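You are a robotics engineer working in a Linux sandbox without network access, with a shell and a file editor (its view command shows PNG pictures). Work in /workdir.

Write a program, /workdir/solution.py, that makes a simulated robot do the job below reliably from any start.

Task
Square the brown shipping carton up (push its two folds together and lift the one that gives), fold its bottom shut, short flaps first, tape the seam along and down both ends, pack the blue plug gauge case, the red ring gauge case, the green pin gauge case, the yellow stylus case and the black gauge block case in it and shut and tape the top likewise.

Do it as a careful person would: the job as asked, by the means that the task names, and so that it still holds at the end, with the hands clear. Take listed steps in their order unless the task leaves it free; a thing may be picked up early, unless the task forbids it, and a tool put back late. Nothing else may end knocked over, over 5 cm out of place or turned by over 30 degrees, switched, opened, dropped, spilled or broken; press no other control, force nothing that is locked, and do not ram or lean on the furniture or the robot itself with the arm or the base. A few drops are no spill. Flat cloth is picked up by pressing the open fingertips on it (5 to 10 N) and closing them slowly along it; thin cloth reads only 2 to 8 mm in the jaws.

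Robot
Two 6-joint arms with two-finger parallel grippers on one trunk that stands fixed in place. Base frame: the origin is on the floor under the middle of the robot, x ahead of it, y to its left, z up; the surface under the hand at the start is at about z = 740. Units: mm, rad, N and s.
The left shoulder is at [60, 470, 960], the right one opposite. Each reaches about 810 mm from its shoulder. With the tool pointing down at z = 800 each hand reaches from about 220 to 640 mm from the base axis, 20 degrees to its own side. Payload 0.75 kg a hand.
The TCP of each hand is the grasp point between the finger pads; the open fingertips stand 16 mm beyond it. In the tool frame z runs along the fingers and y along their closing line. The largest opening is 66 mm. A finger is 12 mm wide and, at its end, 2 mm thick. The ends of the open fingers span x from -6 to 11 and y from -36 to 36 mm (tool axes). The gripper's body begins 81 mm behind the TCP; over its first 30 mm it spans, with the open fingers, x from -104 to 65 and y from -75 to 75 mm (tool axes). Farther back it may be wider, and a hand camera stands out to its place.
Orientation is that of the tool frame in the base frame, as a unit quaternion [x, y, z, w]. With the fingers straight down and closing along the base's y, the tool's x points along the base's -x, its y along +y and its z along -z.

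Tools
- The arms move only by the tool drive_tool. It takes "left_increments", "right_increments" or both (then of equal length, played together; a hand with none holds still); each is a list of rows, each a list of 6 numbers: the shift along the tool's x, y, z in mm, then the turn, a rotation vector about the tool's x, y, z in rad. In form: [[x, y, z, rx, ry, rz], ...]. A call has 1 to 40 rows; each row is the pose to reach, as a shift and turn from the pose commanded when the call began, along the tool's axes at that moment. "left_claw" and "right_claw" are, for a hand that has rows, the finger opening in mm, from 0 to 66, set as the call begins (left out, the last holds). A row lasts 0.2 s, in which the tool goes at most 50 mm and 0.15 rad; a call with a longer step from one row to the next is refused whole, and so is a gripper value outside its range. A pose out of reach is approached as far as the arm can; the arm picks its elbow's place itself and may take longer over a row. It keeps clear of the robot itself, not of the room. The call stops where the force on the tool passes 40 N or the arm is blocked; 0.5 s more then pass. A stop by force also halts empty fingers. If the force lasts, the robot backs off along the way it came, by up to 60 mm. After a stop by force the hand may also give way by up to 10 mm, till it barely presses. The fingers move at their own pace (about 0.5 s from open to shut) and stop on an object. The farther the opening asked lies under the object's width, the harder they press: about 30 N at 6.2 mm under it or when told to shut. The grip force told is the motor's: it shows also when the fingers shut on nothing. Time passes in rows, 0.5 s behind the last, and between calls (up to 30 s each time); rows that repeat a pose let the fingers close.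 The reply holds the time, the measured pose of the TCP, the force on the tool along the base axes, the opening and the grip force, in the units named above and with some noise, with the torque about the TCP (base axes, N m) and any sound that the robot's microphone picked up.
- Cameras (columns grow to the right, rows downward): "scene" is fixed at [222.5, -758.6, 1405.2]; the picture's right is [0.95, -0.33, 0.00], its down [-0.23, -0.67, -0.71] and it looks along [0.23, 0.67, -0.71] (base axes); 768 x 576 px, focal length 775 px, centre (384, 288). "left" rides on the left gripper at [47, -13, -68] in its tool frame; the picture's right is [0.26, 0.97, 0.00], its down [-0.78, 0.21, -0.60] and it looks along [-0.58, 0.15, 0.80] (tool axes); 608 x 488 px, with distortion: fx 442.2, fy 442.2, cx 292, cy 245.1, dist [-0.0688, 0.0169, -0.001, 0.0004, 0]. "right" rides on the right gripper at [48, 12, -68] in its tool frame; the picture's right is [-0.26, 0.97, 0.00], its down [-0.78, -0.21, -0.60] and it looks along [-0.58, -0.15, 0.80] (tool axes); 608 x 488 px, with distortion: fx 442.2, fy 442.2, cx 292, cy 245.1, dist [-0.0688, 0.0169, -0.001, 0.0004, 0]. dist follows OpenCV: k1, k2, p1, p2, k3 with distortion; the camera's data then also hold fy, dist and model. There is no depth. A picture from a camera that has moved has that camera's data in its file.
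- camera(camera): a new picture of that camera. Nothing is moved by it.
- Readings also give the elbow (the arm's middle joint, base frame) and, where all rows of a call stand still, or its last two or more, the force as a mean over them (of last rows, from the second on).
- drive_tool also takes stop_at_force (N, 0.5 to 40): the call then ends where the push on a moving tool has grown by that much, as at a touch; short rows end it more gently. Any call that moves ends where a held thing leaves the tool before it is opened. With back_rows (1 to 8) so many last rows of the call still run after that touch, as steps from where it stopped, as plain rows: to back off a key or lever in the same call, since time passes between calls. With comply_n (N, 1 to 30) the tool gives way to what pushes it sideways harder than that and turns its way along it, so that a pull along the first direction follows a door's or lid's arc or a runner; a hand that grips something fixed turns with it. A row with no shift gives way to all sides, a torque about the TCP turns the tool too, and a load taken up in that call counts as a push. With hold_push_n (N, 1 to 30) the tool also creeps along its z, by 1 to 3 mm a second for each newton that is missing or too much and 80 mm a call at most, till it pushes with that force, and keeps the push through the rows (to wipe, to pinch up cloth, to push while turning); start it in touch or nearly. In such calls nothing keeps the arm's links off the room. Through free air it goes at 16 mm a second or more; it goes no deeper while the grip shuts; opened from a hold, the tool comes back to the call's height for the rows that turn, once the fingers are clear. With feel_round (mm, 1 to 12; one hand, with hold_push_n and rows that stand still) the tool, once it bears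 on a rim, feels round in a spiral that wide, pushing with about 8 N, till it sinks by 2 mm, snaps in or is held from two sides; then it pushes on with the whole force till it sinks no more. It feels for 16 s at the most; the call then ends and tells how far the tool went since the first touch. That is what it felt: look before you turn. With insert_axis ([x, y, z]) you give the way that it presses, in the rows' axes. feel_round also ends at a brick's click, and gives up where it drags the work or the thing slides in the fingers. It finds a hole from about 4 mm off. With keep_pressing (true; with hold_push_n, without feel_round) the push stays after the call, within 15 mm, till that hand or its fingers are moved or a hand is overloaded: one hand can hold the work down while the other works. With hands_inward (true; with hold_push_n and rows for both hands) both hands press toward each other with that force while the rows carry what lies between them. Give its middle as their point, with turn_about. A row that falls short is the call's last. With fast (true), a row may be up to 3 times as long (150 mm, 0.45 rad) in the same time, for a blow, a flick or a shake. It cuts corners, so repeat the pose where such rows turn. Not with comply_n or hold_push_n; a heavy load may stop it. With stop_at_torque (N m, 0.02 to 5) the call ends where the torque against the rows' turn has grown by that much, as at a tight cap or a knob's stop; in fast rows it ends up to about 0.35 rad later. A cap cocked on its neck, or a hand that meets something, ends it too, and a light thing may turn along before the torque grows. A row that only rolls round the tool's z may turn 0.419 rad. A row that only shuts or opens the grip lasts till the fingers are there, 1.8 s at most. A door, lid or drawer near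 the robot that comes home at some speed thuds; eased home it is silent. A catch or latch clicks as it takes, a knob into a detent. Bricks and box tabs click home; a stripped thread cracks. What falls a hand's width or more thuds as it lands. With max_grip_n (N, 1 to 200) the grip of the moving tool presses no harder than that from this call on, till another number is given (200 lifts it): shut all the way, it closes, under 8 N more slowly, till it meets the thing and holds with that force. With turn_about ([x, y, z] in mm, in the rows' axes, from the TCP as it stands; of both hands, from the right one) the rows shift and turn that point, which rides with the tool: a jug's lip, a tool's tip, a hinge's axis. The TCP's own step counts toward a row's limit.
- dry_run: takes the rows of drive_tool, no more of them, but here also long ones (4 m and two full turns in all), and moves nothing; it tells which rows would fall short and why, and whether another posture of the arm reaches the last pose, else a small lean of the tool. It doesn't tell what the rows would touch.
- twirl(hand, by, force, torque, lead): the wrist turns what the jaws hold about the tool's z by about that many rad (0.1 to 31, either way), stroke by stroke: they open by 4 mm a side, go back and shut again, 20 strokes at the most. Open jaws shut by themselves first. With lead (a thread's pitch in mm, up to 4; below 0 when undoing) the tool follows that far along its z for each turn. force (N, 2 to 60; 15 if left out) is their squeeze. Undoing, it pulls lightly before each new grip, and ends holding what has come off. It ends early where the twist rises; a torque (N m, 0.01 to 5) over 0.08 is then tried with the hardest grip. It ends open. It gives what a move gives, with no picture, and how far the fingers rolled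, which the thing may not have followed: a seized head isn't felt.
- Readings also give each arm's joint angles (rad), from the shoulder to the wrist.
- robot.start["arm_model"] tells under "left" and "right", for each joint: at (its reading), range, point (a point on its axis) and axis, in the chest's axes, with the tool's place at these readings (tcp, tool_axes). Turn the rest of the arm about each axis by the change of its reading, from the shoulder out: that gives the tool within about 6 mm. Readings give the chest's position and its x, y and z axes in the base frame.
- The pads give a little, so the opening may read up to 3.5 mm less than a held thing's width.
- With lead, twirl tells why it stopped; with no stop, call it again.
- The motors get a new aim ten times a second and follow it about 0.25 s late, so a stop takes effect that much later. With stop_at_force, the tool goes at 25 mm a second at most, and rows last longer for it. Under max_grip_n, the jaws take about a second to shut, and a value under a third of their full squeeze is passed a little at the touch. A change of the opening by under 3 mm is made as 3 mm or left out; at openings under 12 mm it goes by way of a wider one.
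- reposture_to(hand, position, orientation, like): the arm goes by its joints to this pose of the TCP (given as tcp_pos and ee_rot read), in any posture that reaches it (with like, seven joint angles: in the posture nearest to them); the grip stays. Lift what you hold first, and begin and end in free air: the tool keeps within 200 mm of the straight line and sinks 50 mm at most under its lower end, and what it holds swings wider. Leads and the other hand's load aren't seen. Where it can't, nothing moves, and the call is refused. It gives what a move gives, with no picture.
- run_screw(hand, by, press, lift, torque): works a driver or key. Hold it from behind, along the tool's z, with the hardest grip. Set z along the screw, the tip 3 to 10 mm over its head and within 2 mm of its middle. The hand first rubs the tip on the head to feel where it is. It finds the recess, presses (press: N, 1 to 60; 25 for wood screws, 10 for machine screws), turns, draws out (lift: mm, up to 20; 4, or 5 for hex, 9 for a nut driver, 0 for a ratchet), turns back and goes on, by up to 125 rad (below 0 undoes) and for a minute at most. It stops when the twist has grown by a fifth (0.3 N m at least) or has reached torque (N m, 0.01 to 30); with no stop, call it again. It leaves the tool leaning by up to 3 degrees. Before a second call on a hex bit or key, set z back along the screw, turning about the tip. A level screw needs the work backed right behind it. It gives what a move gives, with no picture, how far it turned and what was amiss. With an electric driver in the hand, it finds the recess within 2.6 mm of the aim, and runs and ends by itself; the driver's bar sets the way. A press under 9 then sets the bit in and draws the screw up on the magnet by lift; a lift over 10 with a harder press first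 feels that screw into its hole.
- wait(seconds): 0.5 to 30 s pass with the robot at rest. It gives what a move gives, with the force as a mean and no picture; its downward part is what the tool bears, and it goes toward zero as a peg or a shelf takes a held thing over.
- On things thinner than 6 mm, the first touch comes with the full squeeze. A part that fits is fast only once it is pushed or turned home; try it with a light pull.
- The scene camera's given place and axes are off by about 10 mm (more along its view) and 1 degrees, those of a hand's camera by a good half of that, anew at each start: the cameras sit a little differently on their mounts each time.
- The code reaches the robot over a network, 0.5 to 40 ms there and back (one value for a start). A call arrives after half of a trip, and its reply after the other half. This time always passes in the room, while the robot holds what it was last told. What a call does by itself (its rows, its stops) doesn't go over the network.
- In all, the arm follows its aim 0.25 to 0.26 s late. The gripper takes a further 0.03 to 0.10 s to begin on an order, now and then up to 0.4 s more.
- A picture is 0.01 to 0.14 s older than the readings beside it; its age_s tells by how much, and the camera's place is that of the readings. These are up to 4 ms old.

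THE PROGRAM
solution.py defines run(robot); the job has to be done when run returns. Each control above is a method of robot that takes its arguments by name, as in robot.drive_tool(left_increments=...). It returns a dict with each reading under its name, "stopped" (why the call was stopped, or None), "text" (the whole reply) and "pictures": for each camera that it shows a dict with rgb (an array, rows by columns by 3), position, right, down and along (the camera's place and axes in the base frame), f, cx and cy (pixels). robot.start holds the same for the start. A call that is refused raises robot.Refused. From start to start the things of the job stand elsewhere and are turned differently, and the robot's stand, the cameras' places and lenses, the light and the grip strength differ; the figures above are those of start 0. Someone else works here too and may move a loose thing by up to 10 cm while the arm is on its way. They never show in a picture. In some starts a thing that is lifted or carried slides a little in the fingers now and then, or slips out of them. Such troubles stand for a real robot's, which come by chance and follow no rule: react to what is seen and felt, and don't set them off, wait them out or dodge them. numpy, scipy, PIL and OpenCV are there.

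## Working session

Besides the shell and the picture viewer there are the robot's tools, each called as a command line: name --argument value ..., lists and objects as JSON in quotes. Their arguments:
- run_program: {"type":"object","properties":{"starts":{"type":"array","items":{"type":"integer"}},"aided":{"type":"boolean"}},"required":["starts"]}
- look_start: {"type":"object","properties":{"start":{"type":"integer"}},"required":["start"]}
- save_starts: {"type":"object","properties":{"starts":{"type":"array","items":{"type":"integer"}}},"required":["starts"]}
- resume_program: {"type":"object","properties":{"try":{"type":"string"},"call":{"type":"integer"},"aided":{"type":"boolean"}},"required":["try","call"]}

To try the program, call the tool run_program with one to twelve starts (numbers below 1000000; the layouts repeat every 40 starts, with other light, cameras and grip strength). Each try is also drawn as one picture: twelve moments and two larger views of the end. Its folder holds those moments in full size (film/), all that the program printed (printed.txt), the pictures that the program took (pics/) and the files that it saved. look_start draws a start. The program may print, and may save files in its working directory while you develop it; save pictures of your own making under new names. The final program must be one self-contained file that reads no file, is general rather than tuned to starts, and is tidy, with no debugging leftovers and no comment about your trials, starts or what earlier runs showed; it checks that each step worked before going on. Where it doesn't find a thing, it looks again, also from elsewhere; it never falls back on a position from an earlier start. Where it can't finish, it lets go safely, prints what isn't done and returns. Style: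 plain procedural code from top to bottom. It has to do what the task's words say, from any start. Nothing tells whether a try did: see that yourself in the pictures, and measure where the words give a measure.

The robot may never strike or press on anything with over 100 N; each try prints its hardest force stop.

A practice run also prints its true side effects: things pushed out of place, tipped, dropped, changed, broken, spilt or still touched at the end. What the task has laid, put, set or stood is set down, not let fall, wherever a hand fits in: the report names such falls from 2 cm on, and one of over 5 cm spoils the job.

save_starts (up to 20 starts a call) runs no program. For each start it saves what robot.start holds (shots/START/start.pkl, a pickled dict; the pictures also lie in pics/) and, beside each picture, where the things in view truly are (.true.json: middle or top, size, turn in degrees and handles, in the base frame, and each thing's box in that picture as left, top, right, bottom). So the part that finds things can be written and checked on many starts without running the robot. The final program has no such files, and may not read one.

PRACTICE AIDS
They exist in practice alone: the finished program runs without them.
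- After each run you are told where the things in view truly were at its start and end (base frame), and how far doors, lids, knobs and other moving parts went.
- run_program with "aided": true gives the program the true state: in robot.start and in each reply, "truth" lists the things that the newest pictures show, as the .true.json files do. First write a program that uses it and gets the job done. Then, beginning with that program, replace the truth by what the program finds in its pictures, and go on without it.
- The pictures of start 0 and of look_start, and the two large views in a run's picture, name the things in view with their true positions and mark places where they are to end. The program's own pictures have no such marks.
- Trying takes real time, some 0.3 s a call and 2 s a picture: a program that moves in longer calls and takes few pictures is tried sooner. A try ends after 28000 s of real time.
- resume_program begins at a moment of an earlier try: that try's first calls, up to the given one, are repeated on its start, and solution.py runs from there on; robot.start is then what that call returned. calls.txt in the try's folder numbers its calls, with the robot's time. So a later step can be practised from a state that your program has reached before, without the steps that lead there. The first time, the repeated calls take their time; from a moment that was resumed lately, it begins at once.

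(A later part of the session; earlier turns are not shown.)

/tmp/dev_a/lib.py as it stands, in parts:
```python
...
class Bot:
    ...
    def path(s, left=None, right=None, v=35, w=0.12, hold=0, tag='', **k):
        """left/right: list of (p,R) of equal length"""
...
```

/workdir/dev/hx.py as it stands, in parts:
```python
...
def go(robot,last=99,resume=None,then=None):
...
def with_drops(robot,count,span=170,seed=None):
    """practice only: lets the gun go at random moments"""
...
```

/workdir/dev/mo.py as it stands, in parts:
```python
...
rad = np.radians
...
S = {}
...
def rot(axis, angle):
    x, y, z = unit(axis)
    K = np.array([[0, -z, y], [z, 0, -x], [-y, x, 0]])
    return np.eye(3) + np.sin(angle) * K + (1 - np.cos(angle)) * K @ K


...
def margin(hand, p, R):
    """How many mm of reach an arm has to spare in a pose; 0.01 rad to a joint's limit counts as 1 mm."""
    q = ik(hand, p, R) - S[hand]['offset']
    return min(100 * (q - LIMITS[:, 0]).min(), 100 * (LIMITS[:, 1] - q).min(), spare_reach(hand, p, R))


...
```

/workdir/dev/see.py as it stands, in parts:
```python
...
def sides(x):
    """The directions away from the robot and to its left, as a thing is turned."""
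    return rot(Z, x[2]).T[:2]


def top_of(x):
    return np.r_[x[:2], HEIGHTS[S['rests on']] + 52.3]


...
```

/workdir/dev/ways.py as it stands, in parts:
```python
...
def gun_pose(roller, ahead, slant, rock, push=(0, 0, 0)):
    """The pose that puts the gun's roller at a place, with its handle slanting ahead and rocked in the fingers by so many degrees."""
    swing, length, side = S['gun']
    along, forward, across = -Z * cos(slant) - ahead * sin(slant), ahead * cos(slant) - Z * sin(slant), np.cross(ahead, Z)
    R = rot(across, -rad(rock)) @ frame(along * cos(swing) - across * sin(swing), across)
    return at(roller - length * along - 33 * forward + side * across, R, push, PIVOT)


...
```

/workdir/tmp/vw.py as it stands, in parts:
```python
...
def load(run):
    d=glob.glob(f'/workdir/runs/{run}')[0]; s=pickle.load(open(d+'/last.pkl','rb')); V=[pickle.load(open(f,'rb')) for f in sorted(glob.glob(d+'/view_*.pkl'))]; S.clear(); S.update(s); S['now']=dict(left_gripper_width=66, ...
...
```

```bash
cd /workdir; cat dev/ways.py
```

```text
from see import *


def sin(degrees):
    return np.sin(rad(degrees))


def cos(degrees):
    return np.cos(rad(degrees))


def at(place, R, push=(0, 0, 0), point=(2, 0, 16)):
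    """The pose that puts a point of the hand, as a rule its tip, at a place."""
    return np.asarray(place, float) - R @ point, R, np.asarray(push, float)


def lean(toward, degrees, x):
    return frame(-Z * cos(degrees) - unit(toward) * sin(degrees), x)


def sliding(place, to, R):
    """A hand that presses down on a place and draws it to another."""
    return [at(place + 60 * Z, R), at(place + 8 * Z, R), at(place, R, -7 * Z), at(to, R, 4 * unit(to - place) - 7 * Z), at(to + 3 * Z, R), at(to + 60 * Z, R)]


def squaring(x, back, angles, off=0, up=0):
    """The hands at the two folds of the carton as it opens to these angles; the left one leans back toward the robot by so many degrees."""
    w, u = sides(x)
    front = np.r_[x[:2], TABLE + 3.5 + up] + u * 80 * np.cos(x[3])
    way = dict(left=[], right=[])
    for angle in angles:
        wall = Z * sin(angle) - u * cos(angle)
        squeeze, inward = (np.interp(angle, [3, 8, 22, 38, 50, 65, 76, 100, 120], f) * (off == 0) for f in (
            [16, 18, 18, 9, 4, 3, 3, 2, 2], [0, 0, 0, 0, 4, 10, 16, 16, 9]))
        down = 4 * Z * (up == 0)
        R = rot(u, -rad(back)) @ lean(u, np.interp(angle, [45, 75], [26, 31]), -w)
        way['left'].append(at(front + u * (119 + off) - 1.5 * Z, R, -np.interp(angle, [65, 76], [squeeze, 0]) * u - down))
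        way['right'].append(at(front - u * (115 + off) + wall * 163, lean(u, np.interp(angle, [20, 80], [0, 27]), -u),
                               squeeze * u - inward * wall, (-8, 0, 7)))
    return way


def tipping(x, to, angles, back=0):
    """The right hand at the upper long flap of the lying carton as it is stood up and carried to another place."""
    way = []
    for angle in angles:
        now = x[:3] + (to[:3] - x[:3]) * angle / 90
        w, u = sides(now)
        along = rot(u, rad(20 + angle * 7 / 9)) @ w
        hinge = np.r_[now[:2], TABLE + 130.5 * sin(angle) + 83.5 * cos(angle)] + rot(u, rad(angle)) @ (81.7 * Z - 50.5 * w)
        way.append((hinge - along * (35 + back), frame(along, -u)))
    return dict(right=way)


def short_folding(x, height, angles, radius=48, off=0):
    """The inner fingers of both hands on the short flaps as these are bent in to these angles."""
    w, u = sides(x)
    way = dict(left=[], right=[])
    for hand, o, back in zip(HANDS, (u, -u), (15, 5)):
        for angle in angles:
            flap, out = Z * cos(angle) - o * sin(angle), o * cos(angle) + Z * sin(angle)
            R = frame(-Z - o * np.tan(rad(np.interp(angle, [0, 90, 160], [25, 20, 12]))) + w * np.tan(rad(back)), -w)
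            way[hand].append(at(np.r_[x[:2], height + 47] + o * 116.7 + flap * radius + out * (3 + off) + w * 20, R, -3 * out * (angle > 140),
                                (6, -34 * np.sign(R[:, 1] @ o), 16)))
    return way


def long_folding(x, height, angles, radius=60, off=0, press=0):
    """The shut fingers of both hands on the long flaps as these are bent to these angles."""
    w, u = sides(x)
    return {hand: [at(np.r_[x[:2], height + 50.5] + o * 81.7 + (Z * cos(a) - o * sin(a)) * radius + (o * cos(a) + Z * sin(a)) * (3 + off)
                      + u * (45 + ahead * cos(a)), R, -press * Z * (a > 88)) for a in angles]
            for hand, o, ahead, R in (('left', -w, 0, lean(u - w, 45, u - w) @ rot(Z, rad(150))), ('right', w, 10, lean(-u, 30, u)))}


def spreading(x, angles, off=0, up=0):
    """The shut fingers of both hands inside the long top flaps as these are bent outward to these angles."""
    w, u = sides(x)
    return {hand: [at(np.r_[x[:2], TABLE + 103 + up] + o * (79 - off) + (Z * cos(a) + o * sin(a)) * 66 + u * along, R) for a in angles]
            for hand, o, along, R in (('left', -w, 35, lean(u, 42, -u)), ('right', w, 50, lean(-u, 25, u)))}


def holding(x, height, whole, ups):
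    """The left hand holding the carton: at a corner for a whole strip, else astride the seam."""
    w, u = sides(x)
    top = np.r_[x[:2], height + 52.3]
    if whole:
        R = lean(u - w, 58, u - w)
        return dict(left=[at(top + 70 * u - 60 * w + up * Z, R @ rot(Z, rad(25)), -16 * Z * (up < 0.5)) for up in ups])
    return dict(left=[at(top + 75 * u + (up + 1.7) * Z, lean(u, 45, -u), -12 * Z * (up < 0.5), (8, 0, 16)) for up in ups])


def gun_pose(roller, ahead, slant, rock, push=(0, 0, 0)):
    """The pose that puts the gun's roller at a place, with its handle slanting ahead and rocked in the fingers by so many degrees."""
    swing, length, side = S['gun']
    along, forward, across = -Z * cos(slant) - ahead * sin(slant), ahead * cos(slant) - Z * sin(slant), np.cross(ahead, Z)
    R = rot(across, -rad(rock)) @ frame(along * cos(swing) - across * sin(swing), across)
    return at(roller - length * along - 33 * forward + side * across, R, push, PIVOT)


def taping(x, height, whole):
    """The right hand's ways for one strip of tape: to its start, along the seam, down the right end, and through the cut."""
    w, s = sides(x)[0], -sides(x)[1]
    top = np.r_[x[:2], height + 52.3]
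    if whole:
        start = [(-153, 45, 25, 7, 0, 0), (-150, -40, 14, 7, 0, 0)]
        seam = [(-140, -40, 14, -6.5, 0, 0), (-131.5, -40, 14, -6.5, 6, 0), (-131.5, -25, 15, -6.5, 6, -2), (-131.5, -5, 18, -6.5, 6, -2),
                (-130.5, 6, 20, -6.5, 3, -2), (-123.5, 13, 22, -6.5, 2, -1), (-113.5, 12, 25, -6.5, 2, 3), (-93, 12, 30, -6.5, 2, 6),
                (0, 12, 40, -6.5, 2, 6)]
    else:
        start = [(130, 70, 25, 0, 0, 0), (20, 50, 25, 0, 0, 0)]
        seam = [(20, 30, 25, -6.5, 0, 0), (20, 12, 25, -6.5, 0, 6), (35, 12, 30, -6.5, 2, 6)]
    seam += [(103, 12, 58, -6.5, 2, 6), (118, 12, 58, -6.5, 2, 4)]
    end = [(132, 13, 58, -6.5, 2, 0), (140, 0, 59, -6.5, 0, 0), (138, -24, 60, -6.5, 0, 0), (135, -29, 60, 8, 0, 0), (131.5, -29, 60, 8, -6, 0),
           (131.5, -52, 60, 8, -6, 1)]
    cut = [(131.5, -52, 45, 8, -4, 0), (131.5, -52, 33, 8, -4, 0)]
    away = [(180, -45, 30, 8, 0, 0), (215, 60, 25, 8, 0, 0)]
    drift = [-135, -110], [4, 11] if whole else [6.5, 6.5]
    return [dict(right=[gun_pose(top + along * s + up * Z - np.interp(along, *drift) * w, s, slant, rock, forward * s - down * Z)
                        for along, up, slant, rock, forward, down in part]) for part in (start, seam, end, cut, away)]


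def rolling(x, to, second, angles, lift=0, squeeze=0, off=0):
    """Both hands on the short walls of the carton as it is given a quarter turn, top toward the robot, and carried to another place."""
    deep, high, away, up = (91.7, 83.5, 2, 45) if second else (83.5, 91.7, 40, 55)
    way = dict(left=[], right=[])
    for angle in angles:
        now = x[:3] + (to[:3] - x[:3]) * angle / 90
        w, u = sides(now)
        grip = np.r_[now[:2], TABLE + lift + deep * sin(angle) + high * cos(angle)] + rot(u, -rad(angle)) @ (away * w + up * Z)
        for hand, o in zip(HANDS, (u, -u)):
            way[hand].append(at(grip + o * (119 + off), rot(u, rad(105 - angle)) @ lean(o, 77.5, o), -o * squeeze, (3, 0, 16)))
    return way


def gun_lean(x):
    """By how many degrees the hand leans toward the robot at the handle of the lying gun."""
    return np.interp(x[0], [400, 480], [-4, 10])


def gun_lifting(x, heights, back=132):
    """The right hand at the handle of the lying gun, so many mm behind the roll, and on the arc on which the gun comes to hang."""
    ahead, left = sides(x)
    grip = np.r_[x[:2], TABLE + 39] - back * ahead - 26 * left
    return dict(right=[(grip + ahead * np.interp(up, [30, 60, 120, 180], [0, 12, 42, 72]) + up * Z, lean(-ahead, gun_lean(x), -ahead)) for up in heights])


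def gun_laying(x, follow):
    """The right hand setting the hanging gun down on its nose and laying it over; it leans along with the gun for so many degrees."""
    (swing, length, _), (ahead, left), last = S['gun'], sides(x), gun_lean(x)
    nose = np.r_[x[:2], TABLE] + 116 * ahead - 26 * left
    return dict(right=[at(nose - (length + 10) * (ahead * sin(a) - Z * cos(a)) + 29 * (ahead * cos(a) + Z * sin(a)) * min(a / 15, 1) + up * Z,
                          lean(-ahead, tilt, -ahead), point=PIVOT)
                       for a, tilt, up in ((0, swing, 50), (0, swing, 15), (15, swing + min(follow, 15), 0), (32, swing + follow, 0), (34, 25, 0), (45, 20, 0),
                                           (60, last + 5, 0), (75, last + 2, 0), (90, last, 0))])


def gun_toppling(x):
    """The right hand rolling the gun over onto its plate, when it has come to lie on the edge of its roll."""
    ahead, left = sides(x)
    return [at(np.r_[x[:2], TABLE + 79 * cos(a) + 27 * sin(a)] - (S['gun'][1] - 116) * ahead + (a / 3 - 26) * left,
               rot(ahead, rad(a)) @ lean(-ahead, gun_lean(x), -ahead), point=PIVOT) for a in (0, 20, 40, 55)]


def gun_fetching(origin, axes, turn, swing, back):
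    """The right hand at the handle of the gun, however this lies, and lifting it clear of the carton. The closing line is turned about
    the handle, and the hand swung about the closing line, by so many degrees."""
    along, line = axes[:, 0], rot(axes[:, 0], rad(turn)) @ axes[:, 1]
    z = rot(line, rad(swing)) @ along
    R, grip = frame(z, np.cross(line, z)), origin + axes @ [-back, -26, 0]
    nose, first = grip + (back + 116) * along, np.degrees(np.arcsin(-along[2]))
    away, righting = 45 * unit((origin - top_of(S['carton'])) * [1, 1, 0]), rotvec(frame(-Z, np.cross(Z, line)) @ R.T)
    return [at(grip - 60 * z, R, point=PIVOT)] + [
        at(nose + (back + 116) * (Z * sin(a) - unit(along * [1, 1, 0]) * cos(a)) + t * away + up * Z, mat(t * righting) @ R, point=PIVOT)
        for t, up in ((0, 0), (0.25, 0), (0.5, 0), (0.75, 0), (1, 0), (1, 100)) for a in [first + t * max(52 - first, 0)]]


def dragging(x, ups):
    """The right hand astride the right flap of the standing carton."""
    w, u = sides(x)
    return [at(np.r_[x[:2], HEIGHTS[S['rests on']] + 78 + up] - 116.7 * u, lean(-w, 0, -w)) for up in ups]


def floor(x):
    """The height of the tray's floor or of the table, whichever lies at this place."""
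    return TABLE + 4 * np.all(np.abs(sides(S['tray'])[:, :2] @ (x[:2] - S['tray'][:2])) < [135, 95])


def size_of(colour):
    return np.array(S['lies'][colour][1])


def grip_height(colour):
    return max(size_of(colour)[2] - 16, 16)


def gripping(colour, x, turn, pitch, ups):
    """A hand astride a case, turned and leaning by so many degrees."""
    along = rot(Z, x[2] + rad(turn)) @ X
    return [at(np.r_[x[:2], floor(x) + grip_height(colour) + up], lean(-along, pitch, along), point=PIVOT) for up in ups]


def berth(colour):
    """Where a case goes in the carton, clear of the short flaps' sweep: the far or near row, how far to the left, and the height beneath it."""
    blue, red, green, yellow, _ = (size_of(c)[2] for c in CASES)
    aside = 3 + size_of(colour)[0] / 2
    return dict(blue=(1, 0, 0), red=(-1, aside, 0), green=(-1, -aside, 0), yellow=(1, 0, blue),
                black=(-1, 0, (red + green) / 2) if abs(red - green) < 8 else (1, 0, blue + yellow))[colour]


def packing(x, colour, facing, ups):
    """The right hand lowering a case into the carton, leaning so that its broad body stays in the middle; facing is the side of its camera."""
    (row, along, beneath), half, (w, u) = berth(colour), size_of(colour)[1] / 2, sides(x)
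    inner = 14 + beneath / 10
    R = frame(-Z + (row * (inner + half) * w + (along - 11 * facing) * u) / 117, facing * u)
    return dict(right=[at(np.r_[x[:2], TABLE + 5 + beneath + up] + row * inner * w + along * u, R, -4 * Z * (up == 0),
                          PIVOT + [0, -half * np.sign(row * R[:, 1] @ w), grip_height(colour)]) for up in ups])


def packed_top(x, colour):
    """Points all over the top of a case that lies at its place in the carton."""
    (row, along, beneath), (long, wide, high) = berth(colour), size_of(colour)
    spots = grid((-wide / 2, -long / 2), (wide / 2, long / 2), 3, 0)[..., :2] + [row * (14 + beneath / 10 + wide / 2), along]
    return spots @ sides(x) + np.r_[x[:2], TABLE + 7 + beneath + high]


def wrap_gun(origin, axes):
    S['things']['gun'] = [(origin, axes @ rot(Z, a), np.array([48, 27, 27])) for a in rad([0, 60, 120])] + [
        (origin + axes @ [-124, -26, 0], axes, np.array([64, 12, 19])), (origin + axes @ [30, -42, 0], axes, np.array([90, 32, 27]))]


def note_gun(x):
    S['gun place'] = np.array(x)
    wrap_gun(*level(x, TABLE + 29))


def note_tray(x):
    S['tray'] = x
    centre, axes = level(x, TABLE + 3)
    S['things']['tray'] = [(centre + axes @ at, axes, np.array(half)) for at, half in (
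        ([131, 0, 0], [4, 95, 8]), ([-131, 0, 0], [4, 95, 8]), ([0, 91, 0], [135, 4, 8]), ([0, -91, 0], [135, 4, 8]))]


def note_case(colour, x):
    S['cases'][colour] = x
    S['things'][colour] = [(*level(x, floor(x) + size_of(colour)[2] / 2), size_of(colour) / 2)]


def wrap_carton(x):
    S['carton'] = np.array(x)
    S['things']['carton'] = [(face.mean(axis=0), frame(np.cross(a, b), a), np.array([np.linalg.norm(a), np.linalg.norm(b), 5]) / 2)
                             for face in carton_shape(x) for a, b in [face[[1, 3]] - face[0]]]


def note_carton(x, rests=None):
    """Notes what the carton is about to be like. Till it has been looked at, what it was like before stays possible."""
    S['rests on'] = rests or S['rests on']
    S['guesses'].insert(0, (S['rests on'], np.array(x)))
    wrap_carton(x)


def note_room(leaflet, clutter):
    S['things'].update(table=[(np.array([500, 0, TABLE - 100]), np.eye(3), np.array([900, 1500, 100]))],
                       stand=[(np.array([0, 0, 783]), np.eye(3), np.array([195, 700, 50]))],
                       clutter=[(np.array([500, clutter - 300, TABLE]), np.eye(3), np.array([400, 300, 55]))],
                       leaflet=[(np.array([leaflet + 104, -170, TABLE + 132]), rot(Y, rad(37)), np.array([4, 520, 166]))])


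def outline(x, deep, long):
    """Points round the foot of a rectangle with these half sizes."""
    return rims(block(*level(x, TABLE + 8), np.array([deep, long, 0]))[-1:], 40)[0]


def sliding_rooms(x, to, deep, long, skip):
    """Room for sliding a rectangle with these half sizes from one place to another."""
    first = np.minimum(distances(outline(x, deep, long), skip).min(axis=0), 5)
    for t in (1, 0.5, 0.25, 0.1):
        yield 12 + 4 * (distances(outline(x + t * (to - x), deep, long), skip).min(axis=0) - first).min()


def flat_rooms(x, to, back):
    """Room for sliding the flat carton to another place and squaring it there."""
    nearest = outline(to, 131, 196)[:, 0].min()
    yield min(to[0] - S['edge'] - 60, nearest - S['edge'] + 106, nearest - 183)
    yield from room(dict(left=squaring(to, back, [2, 76], 10)['left'] + squaring(to, back, [76])['left']), 0)
    yield from room(dict(right=squaring(to, back, [2, 20], 10)['right'] + squaring(to, back, [45, 70, 90, 110, 138])['right']))
    yield from sliding_rooms(x, to, 131, 196, ('carton', 'table', 'stand'))
    lying = np.r_[to[:2] + 80 * np.cos(to[3]) * sides(to)[1][:2], to[2]]
    for back in (0, 80):
        yield from room(tipping(lying, lying, [0], back))


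def standing_rooms(x, deep):
    """Room for the carton itself at this place."""
    yield outline(x, deep, 119)[:, 0].min() - S['edge'] + 10
    yield distances(outline(x, deep, 119), ('carton', 'table')).min() - 5


def closing_rooms(x, height):
    """Room for folding and taping the upper end of the carton at this place."""
    yield from standing_rooms(x, 84)
    skip = ('carton', 'table', 'gun')
    for part in taping(x, height, True):
        yield from room(part, 22, skip)
    yield from room(short_folding(x, height, [153, 100, 50, 0]))
    yield from room(long_folding(x, height, [95, 50, 0, -40]), 0)
    yield from room(holding(x, height, False, [0, 60]))
    yield from room(holding(x, height, True, [0, 30]), 0)
    if height == HEIGHTS['flaps']:
        yield from room(rolling(x, x, False, [0], off=12), 40)
    centre, axes = level(x, height)
    hand = balls('right', ik('right', *gun_lifting(S['gun place'], [0])['right'][0]), 66)
    yield (np.linalg.norm(np.maximum(np.abs((hand[:, :3] - centre) @ axes)[:, :2] - [84, 119], 0), axis=1) - hand[:, 3])[:-4].min()


def lying_rooms(x):
    """Room for laying the carton on its side at this place and for taking it up again."""
    yield from standing_rooms(x, 92)
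    yield from room(rolling(x, x, False, [90], off=12), 40)
    yield from room(rolling(x, x, True, [0], off=12), 40)


def upright_rooms(x):
    """Room for setting the carton on its bottom at this place and for spreading its top flaps."""
    yield from standing_rooms(x, 84)
    yield from room(rolling(x, x, True, [90], off=12), 40)
    yield from room(spreading(x, [0, 36]), 0)
```

```bash
cd /workdir; grep -n -A4 "^def beside" old/solution_072.py; cat dev/mo.py
```

```text
1439:def beside(turn=0, slant=5):
1440-    """The pose in which the gun waits to the right of the carton."""
1441-    x = S['carton']
1442-    return gun_pose(np.r_[x[:2], TABLE + 170] - 270 * sides(x)[1], rot(Z, rad(turn)) @ -Y, slant, 0)
1443-
import numpy as np
from scipy.spatial.transform import Rotation

X, Y, Z = np.eye(3)
rad = np.radians
HANDS = ('left', 'right')
SIDE = {'left': -1.0, 'right': 1.0}
SHOULDER = {'left': np.array([60., 470., 960.]), 'right': np.array([60., -470., 960.])}
UPPER, FORE, WRIST = np.hypot(60, 300), 300., 199.8
BEND = np.arctan2(60, 300)
LIMITS = np.array([[-3.0, 3.0], [-1.77, 1.19], [0.1, 3.05], [-3.0, 3.0], [0.2, 2.16], [-3.0, 3.0]])
FLANGE = np.array([[0, 0, 1.], [0, 1, 0], [-1, 0, 0]])
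STIFFNESS = np.array([165., 200., 330., 70., 130., 16.])
SAG = np.array([0, 0.0027, 0.0014, 0.007, 0.004, 0])
FRICTION = np.array([0.003, 0.0072, 0.0075, 0.003, 0.004, 0.003])
GEARING = np.array([0.0003, 0.0015, 0.0002, 0.0005, 0.0005, 0])
HAND_BALLS = [[0, -55, -92, 26], [0, 55, -92, 26], [0, 0, -95, 36], [60, -15, -68, 16], [60, 15, -68, 16], [60, 0, -90, 28],
              [-55, 0, -117, 33], [-88, 0, -117, 33], [0, 0, -145, 42], [0, 0, -200, 48]]
PIVOT = np.array([0, 0, 11.5])
S = {}


class Trouble(Exception):
    pass


def check(fine, complaint):
    if not fine:
        raise Trouble(complaint)


def unit(v):
    v = np.asarray(v, float)
    return v / np.linalg.norm(v)


def mat(r):
    return Rotation.from_rotvec(r).as_matrix()


def rot(axis, angle):
    x, y, z = unit(axis)
    K = np.array([[0, -z, y], [z, 0, -x], [-y, x, 0]])
    return np.eye(3) + np.sin(angle) * K + (1 - np.cos(angle)) * K @ K


def rotvec(R):
    return Rotation.from_matrix(R).as_rotvec()


def frame(z, x):
    z = unit(z)
    x = unit(np.asarray(x, float) - np.dot(x, z) * z)
    return np.column_stack([x, np.cross(z, x), z])


def chain(hand, q):
    s, (foot, G) = SIDE[hand], S[hand]['foot']
    A = G @ rot(Z, s * q[0])
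    elbow = foot + A @ rot(Y, q[1]) @ [60., 0, 300.]
    B = A @ rot(Y, q[1] + q[2] - np.pi / 2)
    wrist = elbow + B[:, 0] * FORE
    C = B @ rot(X, s * q[3])
    D = C @ rot(Y, q[4])
    R = D @ rot(X, s * q[5]) @ FLANGE
    points = np.array([foot, foot, elbow, wrist, wrist, wrist])
    axes = np.array([s * G[:, 2], A[:, 1], A[:, 1], s * B[:, 0], C[:, 1], s * D[:, 0]])
    return wrist + R[:, 2] * WRIST, R, points, axes


def fk(hand, q):
    return chain(hand, q)[:2]


def ik(hand, p, R):
    s, (foot, G) = SIDE[hand], S[hand]['foot']
    w = (np.asarray(p) - R[:, 2] * WRIST - foot) @ G
    d = min(np.linalg.norm(w), UPPER + FORE - 0.001)
    q1 = np.arctan2(w[1], w[0])
    q2 = np.arctan2(np.hypot(w[0], w[1]), w[2]) - np.arccos((UPPER**2 + d * d - FORE**2) / (2 * UPPER * d)) - BEND
    q3 = np.pi - np.arccos((UPPER**2 + FORE**2 - d * d) / (2 * UPPER * FORE)) + BEND
    M = (G @ rot(Z, q1) @ rot(Y, q2 + q3 - np.pi / 2)).T @ R @ FLANGE.T
    return np.array([s * q1, q2, q3, s * np.arctan2(M[1, 0], -M[2, 0]), np.arccos(np.clip(M[0, 0], -1, 1)),
                     s * np.arctan2(M[0, 1], M[0, 2])])


def spare_reach(hand, p, R):
    return UPPER + FORE - 2 - np.linalg.norm(p - R[:, 2] * WRIST - S[hand]['foot'][0])


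def margin(hand, p, R):
    """How many mm of reach an arm has to spare in a pose; 0.01 rad to a joint's limit counts as 1 mm."""
    q = ik(hand, p, R) - S[hand]['offset']
    return min(100 * (q - LIMITS[:, 0]).min(), 100 * (LIMITS[:, 1] - q).min(), spare_reach(hand, p, R))


def reachable(hand, p, R, push=(0, 0, 0)):
    """This pose, leaned a few degrees about the tip if the arm falls short of it."""
    tip = p + R @ S[hand]['tip']
    for _ in range(24):
        if spare_reach(hand, p, R) < 0:
            R = rot(np.cross(p - R[:, 2] * WRIST - tip, SHOULDER[hand] - tip), rad(0.5)) @ R
        elif margin(hand, p, R) < -2:
            R = max((rot(axis, rad(0.5)) @ R for axis in (X, Y, Z, -X, -Y, -Z)), key=lambda R: margin(hand, tip - R @ S[hand]['tip'], R))
        else:
            break
        p = tip - R @ S[hand]['tip']
    return p, R, np.asarray(push, float)


def torques(points, axes, at, force):
    return np.sum(np.cross((at - points) / 1000, force) * axes, axis=1)


def weight_torques(hand, q):
    p, R, points, axes = chain(hand, q)
    g = torques(points, axes, points[3] + 100 * R[:, 2], 9.8 * Z)
    g[:3] += torques(points, axes, (points[2] + points[3]) / 2, 7.8 * Z)[:3]
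    g[:2] += torques(points, axes, (points[0] + points[2]) / 2, 9.8 * Z)[:2]
    return g


def call(name, **arguments):
    try:
        reply = getattr(S['robot'], name)(**arguments)
    except S['robot'].Refused as refusal:
        raise Trouble(str(refusal))
    S['now'].update(reply)
    S['heard'] += str(reply.get('heard', ''))
    return reply


def width(hand):
    return S['now'][hand + '_gripper_width']


def reading(hand):
    return np.array(S['now'][hand + '_tcp_pos'], float), Rotation.from_quat(S['now'][hand + '_ee_rot']).as_matrix()


def joints(hand):
    (p, R), (foot, G) = reading(hand), S[hand]['foot']
    return ik(hand, foot + G @ (p - SHOULDER[hand]), G @ R) + S[hand]['offset']


def pose(hand):
    return fk(hand, joints(hand))


def goal(hand):
    return fk(hand, S[hand]['q'])


def restart(hand):
    """Commands the arm to stay where it is, so that its commanded pose is known again."""
    S[hand].update(q=joints(hand), slip=np.zeros(6), trim=np.zeros(6))
    p, R = S[hand]['sent'] = command(hand, S[hand]['q'], np.zeros(3))
    call('reposture_to', hand=hand, position=p.tolist(), orientation=Rotation.from_matrix(R).as_quat().tolist(),
         like=list(S['now'][hand + '_joint angles']))


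def command(hand, q, push):
    """The pose to send so that the soft, rubbing joints come to q while the tool pushes with this force."""
    arm = S[hand]
    arm['slip'] = np.clip(arm['slip'] + (q - arm['q']) / 0.004, -1, 1)
    arm['q'], arm['push'] = q, push
    p, R, points, axes = chain(hand, q)
    load = torques(points, axes, p + R @ arm['tip'], push) + torques(points, axes, p + R @ arm['load'][1], arm['load'][0] * Z)
    g = weight_torques(hand, q)
    give = load / STIFFNESS + SAG * g + (FRICTION + GEARING * np.abs(g + load)) * arm['slip']
    (p, R), (foot, G) = fk(hand, q - arm['offset'] + give + arm['trim']), arm['foot']
    return SHOULDER[hand] + (p - foot) @ G, G.T @ R


def play(tracks, **options):
    """tracks: for each hand a list of (joint angles, push), one for each row."""
    poses = {h: [S[h]['sent']] for h in tracks}
    for row in zip(*tracks.values()):
        steps = {h: (*poses[h][-1], *command(h, *aim)) for h, aim in zip(tracks, row)}
        n = int(max(max(np.linalg.norm(p1 - p0) / 48, np.linalg.norm(rotvec(R1 @ R0.T)) / 0.145) for p0, R0, p1, R1 in steps.values())) + 1
        for h, (p0, R0, p1, R1) in steps.items():
            poses[h] += [(p0 + t * (p1 - p0), mat(t * rotvec(R1 @ R0.T)) @ R0) for t in np.arange(1, n + 1) / n]
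    for first in range(1, len(poses[h]), 40):
        arguments = dict(options)
        for hand, way in poses.items():
            p0, R0 = way[first - 1]
            arguments[hand + '_increments'] = [np.r_[R0.T @ (p - p0), rotvec(R0.T @ R)].tolist() for p, R in way[first:first + 40]]
            S[hand]['sent'] = way[first:first + 40][-1]
        reply = call('drive_tool', **arguments)
        stopped = reply['stopped'] or next((key for key in reply if 'out of reach' in key), None)
        if stopped:
            for hand in tracks:
                restart(hand)
            raise Trouble(stopped)


def move(left=None, right=None, speed=25., turn=0.1, hold=0, by_joints=False, **options):
    """Takes the hands through lists of (position, axes) or (position, axes, push)."""
    ways = {h: [(*goal(h), S[h]['push'])] + [reachable(h, *pose) for pose in way] for h, way in (('left', left), ('right', right)) if way}
    if any(spare_reach(h, *pose[:2]) < -2 for h in ways for pose in ways[h]):
        raise Trouble('an arm does not reach that far')
    tracks = {h: [] for h in ways}
    for i in range(len(next(iter(ways.values()))) - 1):
        def between(h, t):
            (p0, R0, f0), (p1, R1, f1) = ways[h][i:i + 2]
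            if by_joints:
                return (1 - t) * ik(h, p0, R0) + t * ik(h, p1, R1), f0 + t * (f1 - f0)
            return ik(h, p0 + t * (p1 - p0), mat(t * rotvec(R1 @ R0.T)) @ R0), f0 + t * (f1 - f0)
        need = 0
        for h in ways:
            P = [fk(h, between(h, t)[0]) for t in np.linspace(0, 1, 7)]
            need = max(need, np.linalg.norm(ways[h][i + 1][2] - ways[h][i][2]) / 6,
                       *[6 * max(np.linalg.norm(b[0] - a[0]) / speed, np.linalg.norm(rotvec(b[1] @ a[1].T)) / turn) for a, b in zip(P, P[1:])])
        n = int(need) + 1
        for h in ways:
            tracks[h] += [between(h, (j + 1) / n) for j in range(n)]
    for h, track in tracks.items():
        Q = np.array([q for q, _ in track])
        within = np.clip(Q, *(LIMITS + [-0.03, 0.02]).T + S[h]['offset'])
        check(max(map(length, Q, within)) < 25 and np.abs(np.diff([S[h]['q'], *Q], axis=0)).max() < 1, f'the {h} arm cannot go there')
        track[:] = [(q, push) for q, (_, push) in zip(within, track)]
        track += track[-1:] * hold
    play(tracks, **options)


def settle(*hands, within=2.5):
    for _ in range(3):
        off = [h for h in hands if np.linalg.norm(np.subtract(*[p + R @ S[h]['tip'] for p, R in (pose(h), goal(h))])) > within]
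        if not off:
            return
        for h in off:
            miss = S[h]['q'] - joints(h)
            short = miss * S[h]['slip'] > 0
            S[h]['trim'] = S[h]['trim'] + np.clip(miss, -0.02, 0.02) * np.where(short, 1, 0.5)
            S[h]['slip'] = np.where(np.abs(miss) > 0.002, np.sign(miss), S[h]['slip'])
        play({h: [(S[h]['q'], S[h]['push'])] for h in off})


def balls(hand, q, opening, held=()):
    """Spheres (x, y, z, radius) that wrap the hand, its load and the forearm."""
    p, R, points, _ = chain(hand, q)
    local = np.array([[2, s * (opening / 2 + out), z, r] for s in (-1, 1) for out, z, r in ((2, 8, 9), (8, -20, 17), (12, -50, 22))]
                     + HAND_BALLS + list(held), float)
    forearm = [np.r_[points[3] + t * (points[2] - points[3]), 45] for t in (0.25, 0.5, 0.75, 1)]
    return np.vstack([np.c_[p + local[:, :3] @ R.T, local[:, 3]], forearm])


def distances(points, skip=()):
    """From each point to each of the boxes that wrap the known things."""
    boxes = [box for name, boxes in S['things'].items() if name not in skip for box in boxes]
    centres, axes, halves = (np.array(column) for column in zip(*boxes))
    d = np.abs(np.einsum('nbi,bij->nbj', points[:, None] - centres, axes)) - halves
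    return np.linalg.norm(np.maximum(d, 0), axis=2) + np.minimum(d.max(axis=2), 0)


def gaps(hand, q, opening):
    """From each sphere of an arm to each sphere of the other arm and to each known thing."""
    B, other = balls(hand, q, opening, S[hand]['held']), S['other arm']
    return np.hstack([np.linalg.norm(B[:, None, :3] - other[:, :3], axis=2) - other[:, 3], distances(B[:, :3])]) - B[:, 3:]


def mind_other(hand):
    other = HANDS[hand == 'left']
    S['other arm'] = balls(other, S[other]['q'], width(other), S[other]['held'])


def room(ways, opening=66, skip=('carton', 'table')):
    """Yields how many mm the arms have to spare along these ways."""
    poses = [(hand, *pose[:2]) for hand, way in ways.items() for pose in way]
    for hand, p, R in poses:
        yield margin(hand, p, R)
    for hand, p, R in poses:
        B = balls(hand, ik(hand, p, R), opening)
        yield (distances(B[:, :3], skip) - B[:, 3:]).min()


def choose(options, rooms, enough=15, slack=0):
    """Of (cost, option) pairs the option that is best by its least room minus its cost; None if all lack more room than the slack."""
    best, chosen = -np.inf, None
    for cost, option in sorted(options, key=lambda pair: pair[0]):
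        least = enough
        if least - cost <= best:
            break
        for spare in rooms(option):
            least = min(least, spare)
            if least < -slack or least - cost <= best:
                break
        else:
            best, chosen = least - cost, option
    return chosen


def length(a, b):
    """About how many mm an arm sweeps between two postures."""
    return np.abs((b - a) * [450, 450, 350, 120, 220, 90]).sum()


def travel(hand, to, opening=None, **options):
    """Takes one hand to a pose round everything that is known to stand in the way."""
    mind_other(hand)
    S[hand]['trim'] = np.zeros(6)
    if opening is not None:
        options[hand + '_claw'] = opening
    first, last, opening = S[hand]['q'], ik(hand, *reachable(hand, *to)[:2]), max(width(hand), opening or 0)
    need = np.minimum(np.minimum(gaps(hand, first, opening), gaps(hand, last, opening)) - 4, 25)

    def free(a, b):
        steps = np.linspace(0, 1, int(length(a, b) / 30) + 3)[1:]
        return all((gaps(hand, a + t * (b - a), opening) >= need).all() for t in steps[np.argsort(np.abs(steps - 0.5))])

    rng = np.random.default_rng(0)
    nodes, ways = [first], [[]]
    ends, backs = [last], [[last]]
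    way = [last] if free(first, last) else None
    for spread in np.repeat([0.15, 0.3, 0.5, 0.8], 4):
        if way:
            break
        tries = first + rng.uniform(-0.1, 1.1, (25, 1)) * (last - first) + rng.normal(size=(25, 6)) * spread - [0, spread / 2, 0, 0, 0, 0]
        for q in sorted(np.clip(tries, LIMITS[:, 0] + [0.1, 0.1, 0.4, 0.1, 0.1, 0.1], LIMITS[:, 1] - 0.1), key=lambda q: length(first, q) + length(q, last)):
            if (gaps(hand, q, opening) < need).any():
                continue
            i, j = (next((k for k in np.argsort([length(n, q) for n in tree])[:3] if free(tree[k], q)), None) for tree in (nodes, ends))
            if i is not None and j is not None:
                way = ways[i] + [q] + backs[j]
                break
            if i is not None:
                nodes.append(q), ways.append(ways[i] + [q])
            if j is not None:
                ends.append(q), backs.append([q] + backs[j])
    if not way:
        raise Trouble(f'no free way for the {hand} arm')
    move(**{hand: [fk(hand, q) for q in way]}, by_joints=True, **{'speed': 40, 'turn': 0.14, **options})


def trust(hand, errors):
    """Takes on the errors of the joint readings (6), of the camera's mount (3 + 3) and of the arm's foot (3 + 2)."""
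    S[hand].update(offset=errors[:6], mount=(errors[6:9], mat(errors[9:12])), foot=(SHOULDER[hand] + errors[12:15], mat([*errors[15:], 0])))


def carry(hand, tip=(2, 0, 16), load=(0, PIVOT), held=(), undo=None):
    """Notes a hand's working point, the weight and middle of its load, the spheres that wrap this, and how to set it down again."""
    S[hand].update(tip=np.array(tip, float), load=load, held=list(held), undo=undo)


def begin(robot):
    S.update(robot=robot, now=dict(robot.start), heard='', tries=0, left={}, right={},
             things=dict(shoulders=[(at - 60 * Z, np.eye(3), np.array([50, 50, 110])) for at in SHOULDER.values()]))
    for hand in HANDS:
        carry(hand)
        trust(hand, np.zeros(17))
```

```bash
cd /workdir; ls runs | tail -12; cat > tmp/bs.py <<'E'
import sys,glob,pickle
sys.path.insert(0,'/workdir/dev')
from job import *
import job
for d in sorted(glob.glob('/workdir/runs/07[01]*'))[:16]:
    for f in glob.glob(d+'/at_*_5.pkl')+glob.glob(d+'/at_*_15.pkl'):
        S.update(pickle.load(open(f,'rb'))); S['gun']=(26,248,0)
        place = top_of(S['carton']) - 270 * sides(S['carton'])[1] - 15 * Z
        out=[]
        for cap in (0,400,420,435,450):
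            P=np.maximum(place,[min(S['edge']+220,cap),-1000,0])
            out.append([round(margin('right',*gun_pose(P,rot(Z,rad(t))@-Y,5,0)[:2])) for t in (0,20,114)])
        print(f[-22:],round(S['edge']),place.round(),out)
E
python3 tmp/bs.py | head -40
```

```text
070_start54
070_start57
070_start60
070_start61
071_start507
071_start524
071_start531
071_start556
072_start608
072_start630
072_start645
072_start679
_start118/at_115_5.pkl 222 [ 361. -423.  908.] [[75, 71, 3], [78, 73, 0], [78, 73, -3], [78, 73, -6], [78, 73, -7]]
_start247/at_124_5.pkl 315 [ 389. -450.  908.] [[77, 71, -1], [78, 71, -2], [78, 72, -5], [79, 72, -8], [78, 72, -12]]
start247/at_391_15.pkl 315 [ 405. -454.  830.] [[92, 96, 24], [92, 96, 24], [92, 97, 22], [91, 97, 20], [91, 97, 18]]
_start400/at_124_5.pkl 213 [ 365. -432.  908.] [[79, 74, 6], [81, 76, 3], [81, 76, 0], [82, 76, -2], [82, 76, -2]]
start400/at_360_15.pkl 213 [ 390. -439.  830.] [[90, 96, 29], [89, 96, 28], [88, 95, 26], [88, 95, 25], [88, 95, 25]]
0_start54/at_116_5.pkl 270 [ 368. -433.  908.] [[75, 70, 1], [77, 72, -1], [78, 72, -4], [78, 72, -7], [78, 72, -11]]
0_start57/at_129_5.pkl 177 [ 369. -435.  908.] [[78, 72, 4], [79, 74, 1], [79, 74, 1], [79, 74, 1], [79, 74, 1]]
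0_start60/at_124_5.pkl 219 [ 364. -455.  908.] [[76, 69, 1], [78, 71, -2], [79, 72, -5], [79, 72, -8], [79, 72, -9]]
_start60/at_358_15.pkl 219 [ 392. -471.  830.] [[93, 94, 24], [92, 95, 23], [91, 96, 21], [91, 96, 19], [91, 96, 19]]
0_start61/at_125_5.pkl 180 [ 374. -449.  908.] [[77, 71, 1], [79, 72, -1], [79, 72, -1], [79, 72, -1], [79, 72, -1]]
_start524/at_128_5.pkl 279 [ 387. -437.  908.] [[71, 65, -6], [72, 66, -7], [72, 66, -10], [72, 67, -13], [72, 66, -16]]
_start531/at_115_5.pkl 186 [ 352. -422.  908.] [[74, 70, 4], [77, 73, 0], [78, 73, -1], [78, 73, -1], [78, 73, -1]]
_start556/at_115_5.pkl 222 [ 376. -434.  908.] [[75, 70, 1], [77, 71, -2], [77, 72, -5], [77, 72, -7], [77, 72, -9]]
```

```bash
cd /workdir; cat > solution.py <<'E'
import sys; sys.path.insert(0,'/workdir/dev')
from hx import *
def run(robot): go(with_drops(robot,3),5)
E
```

```text
(no output)
```

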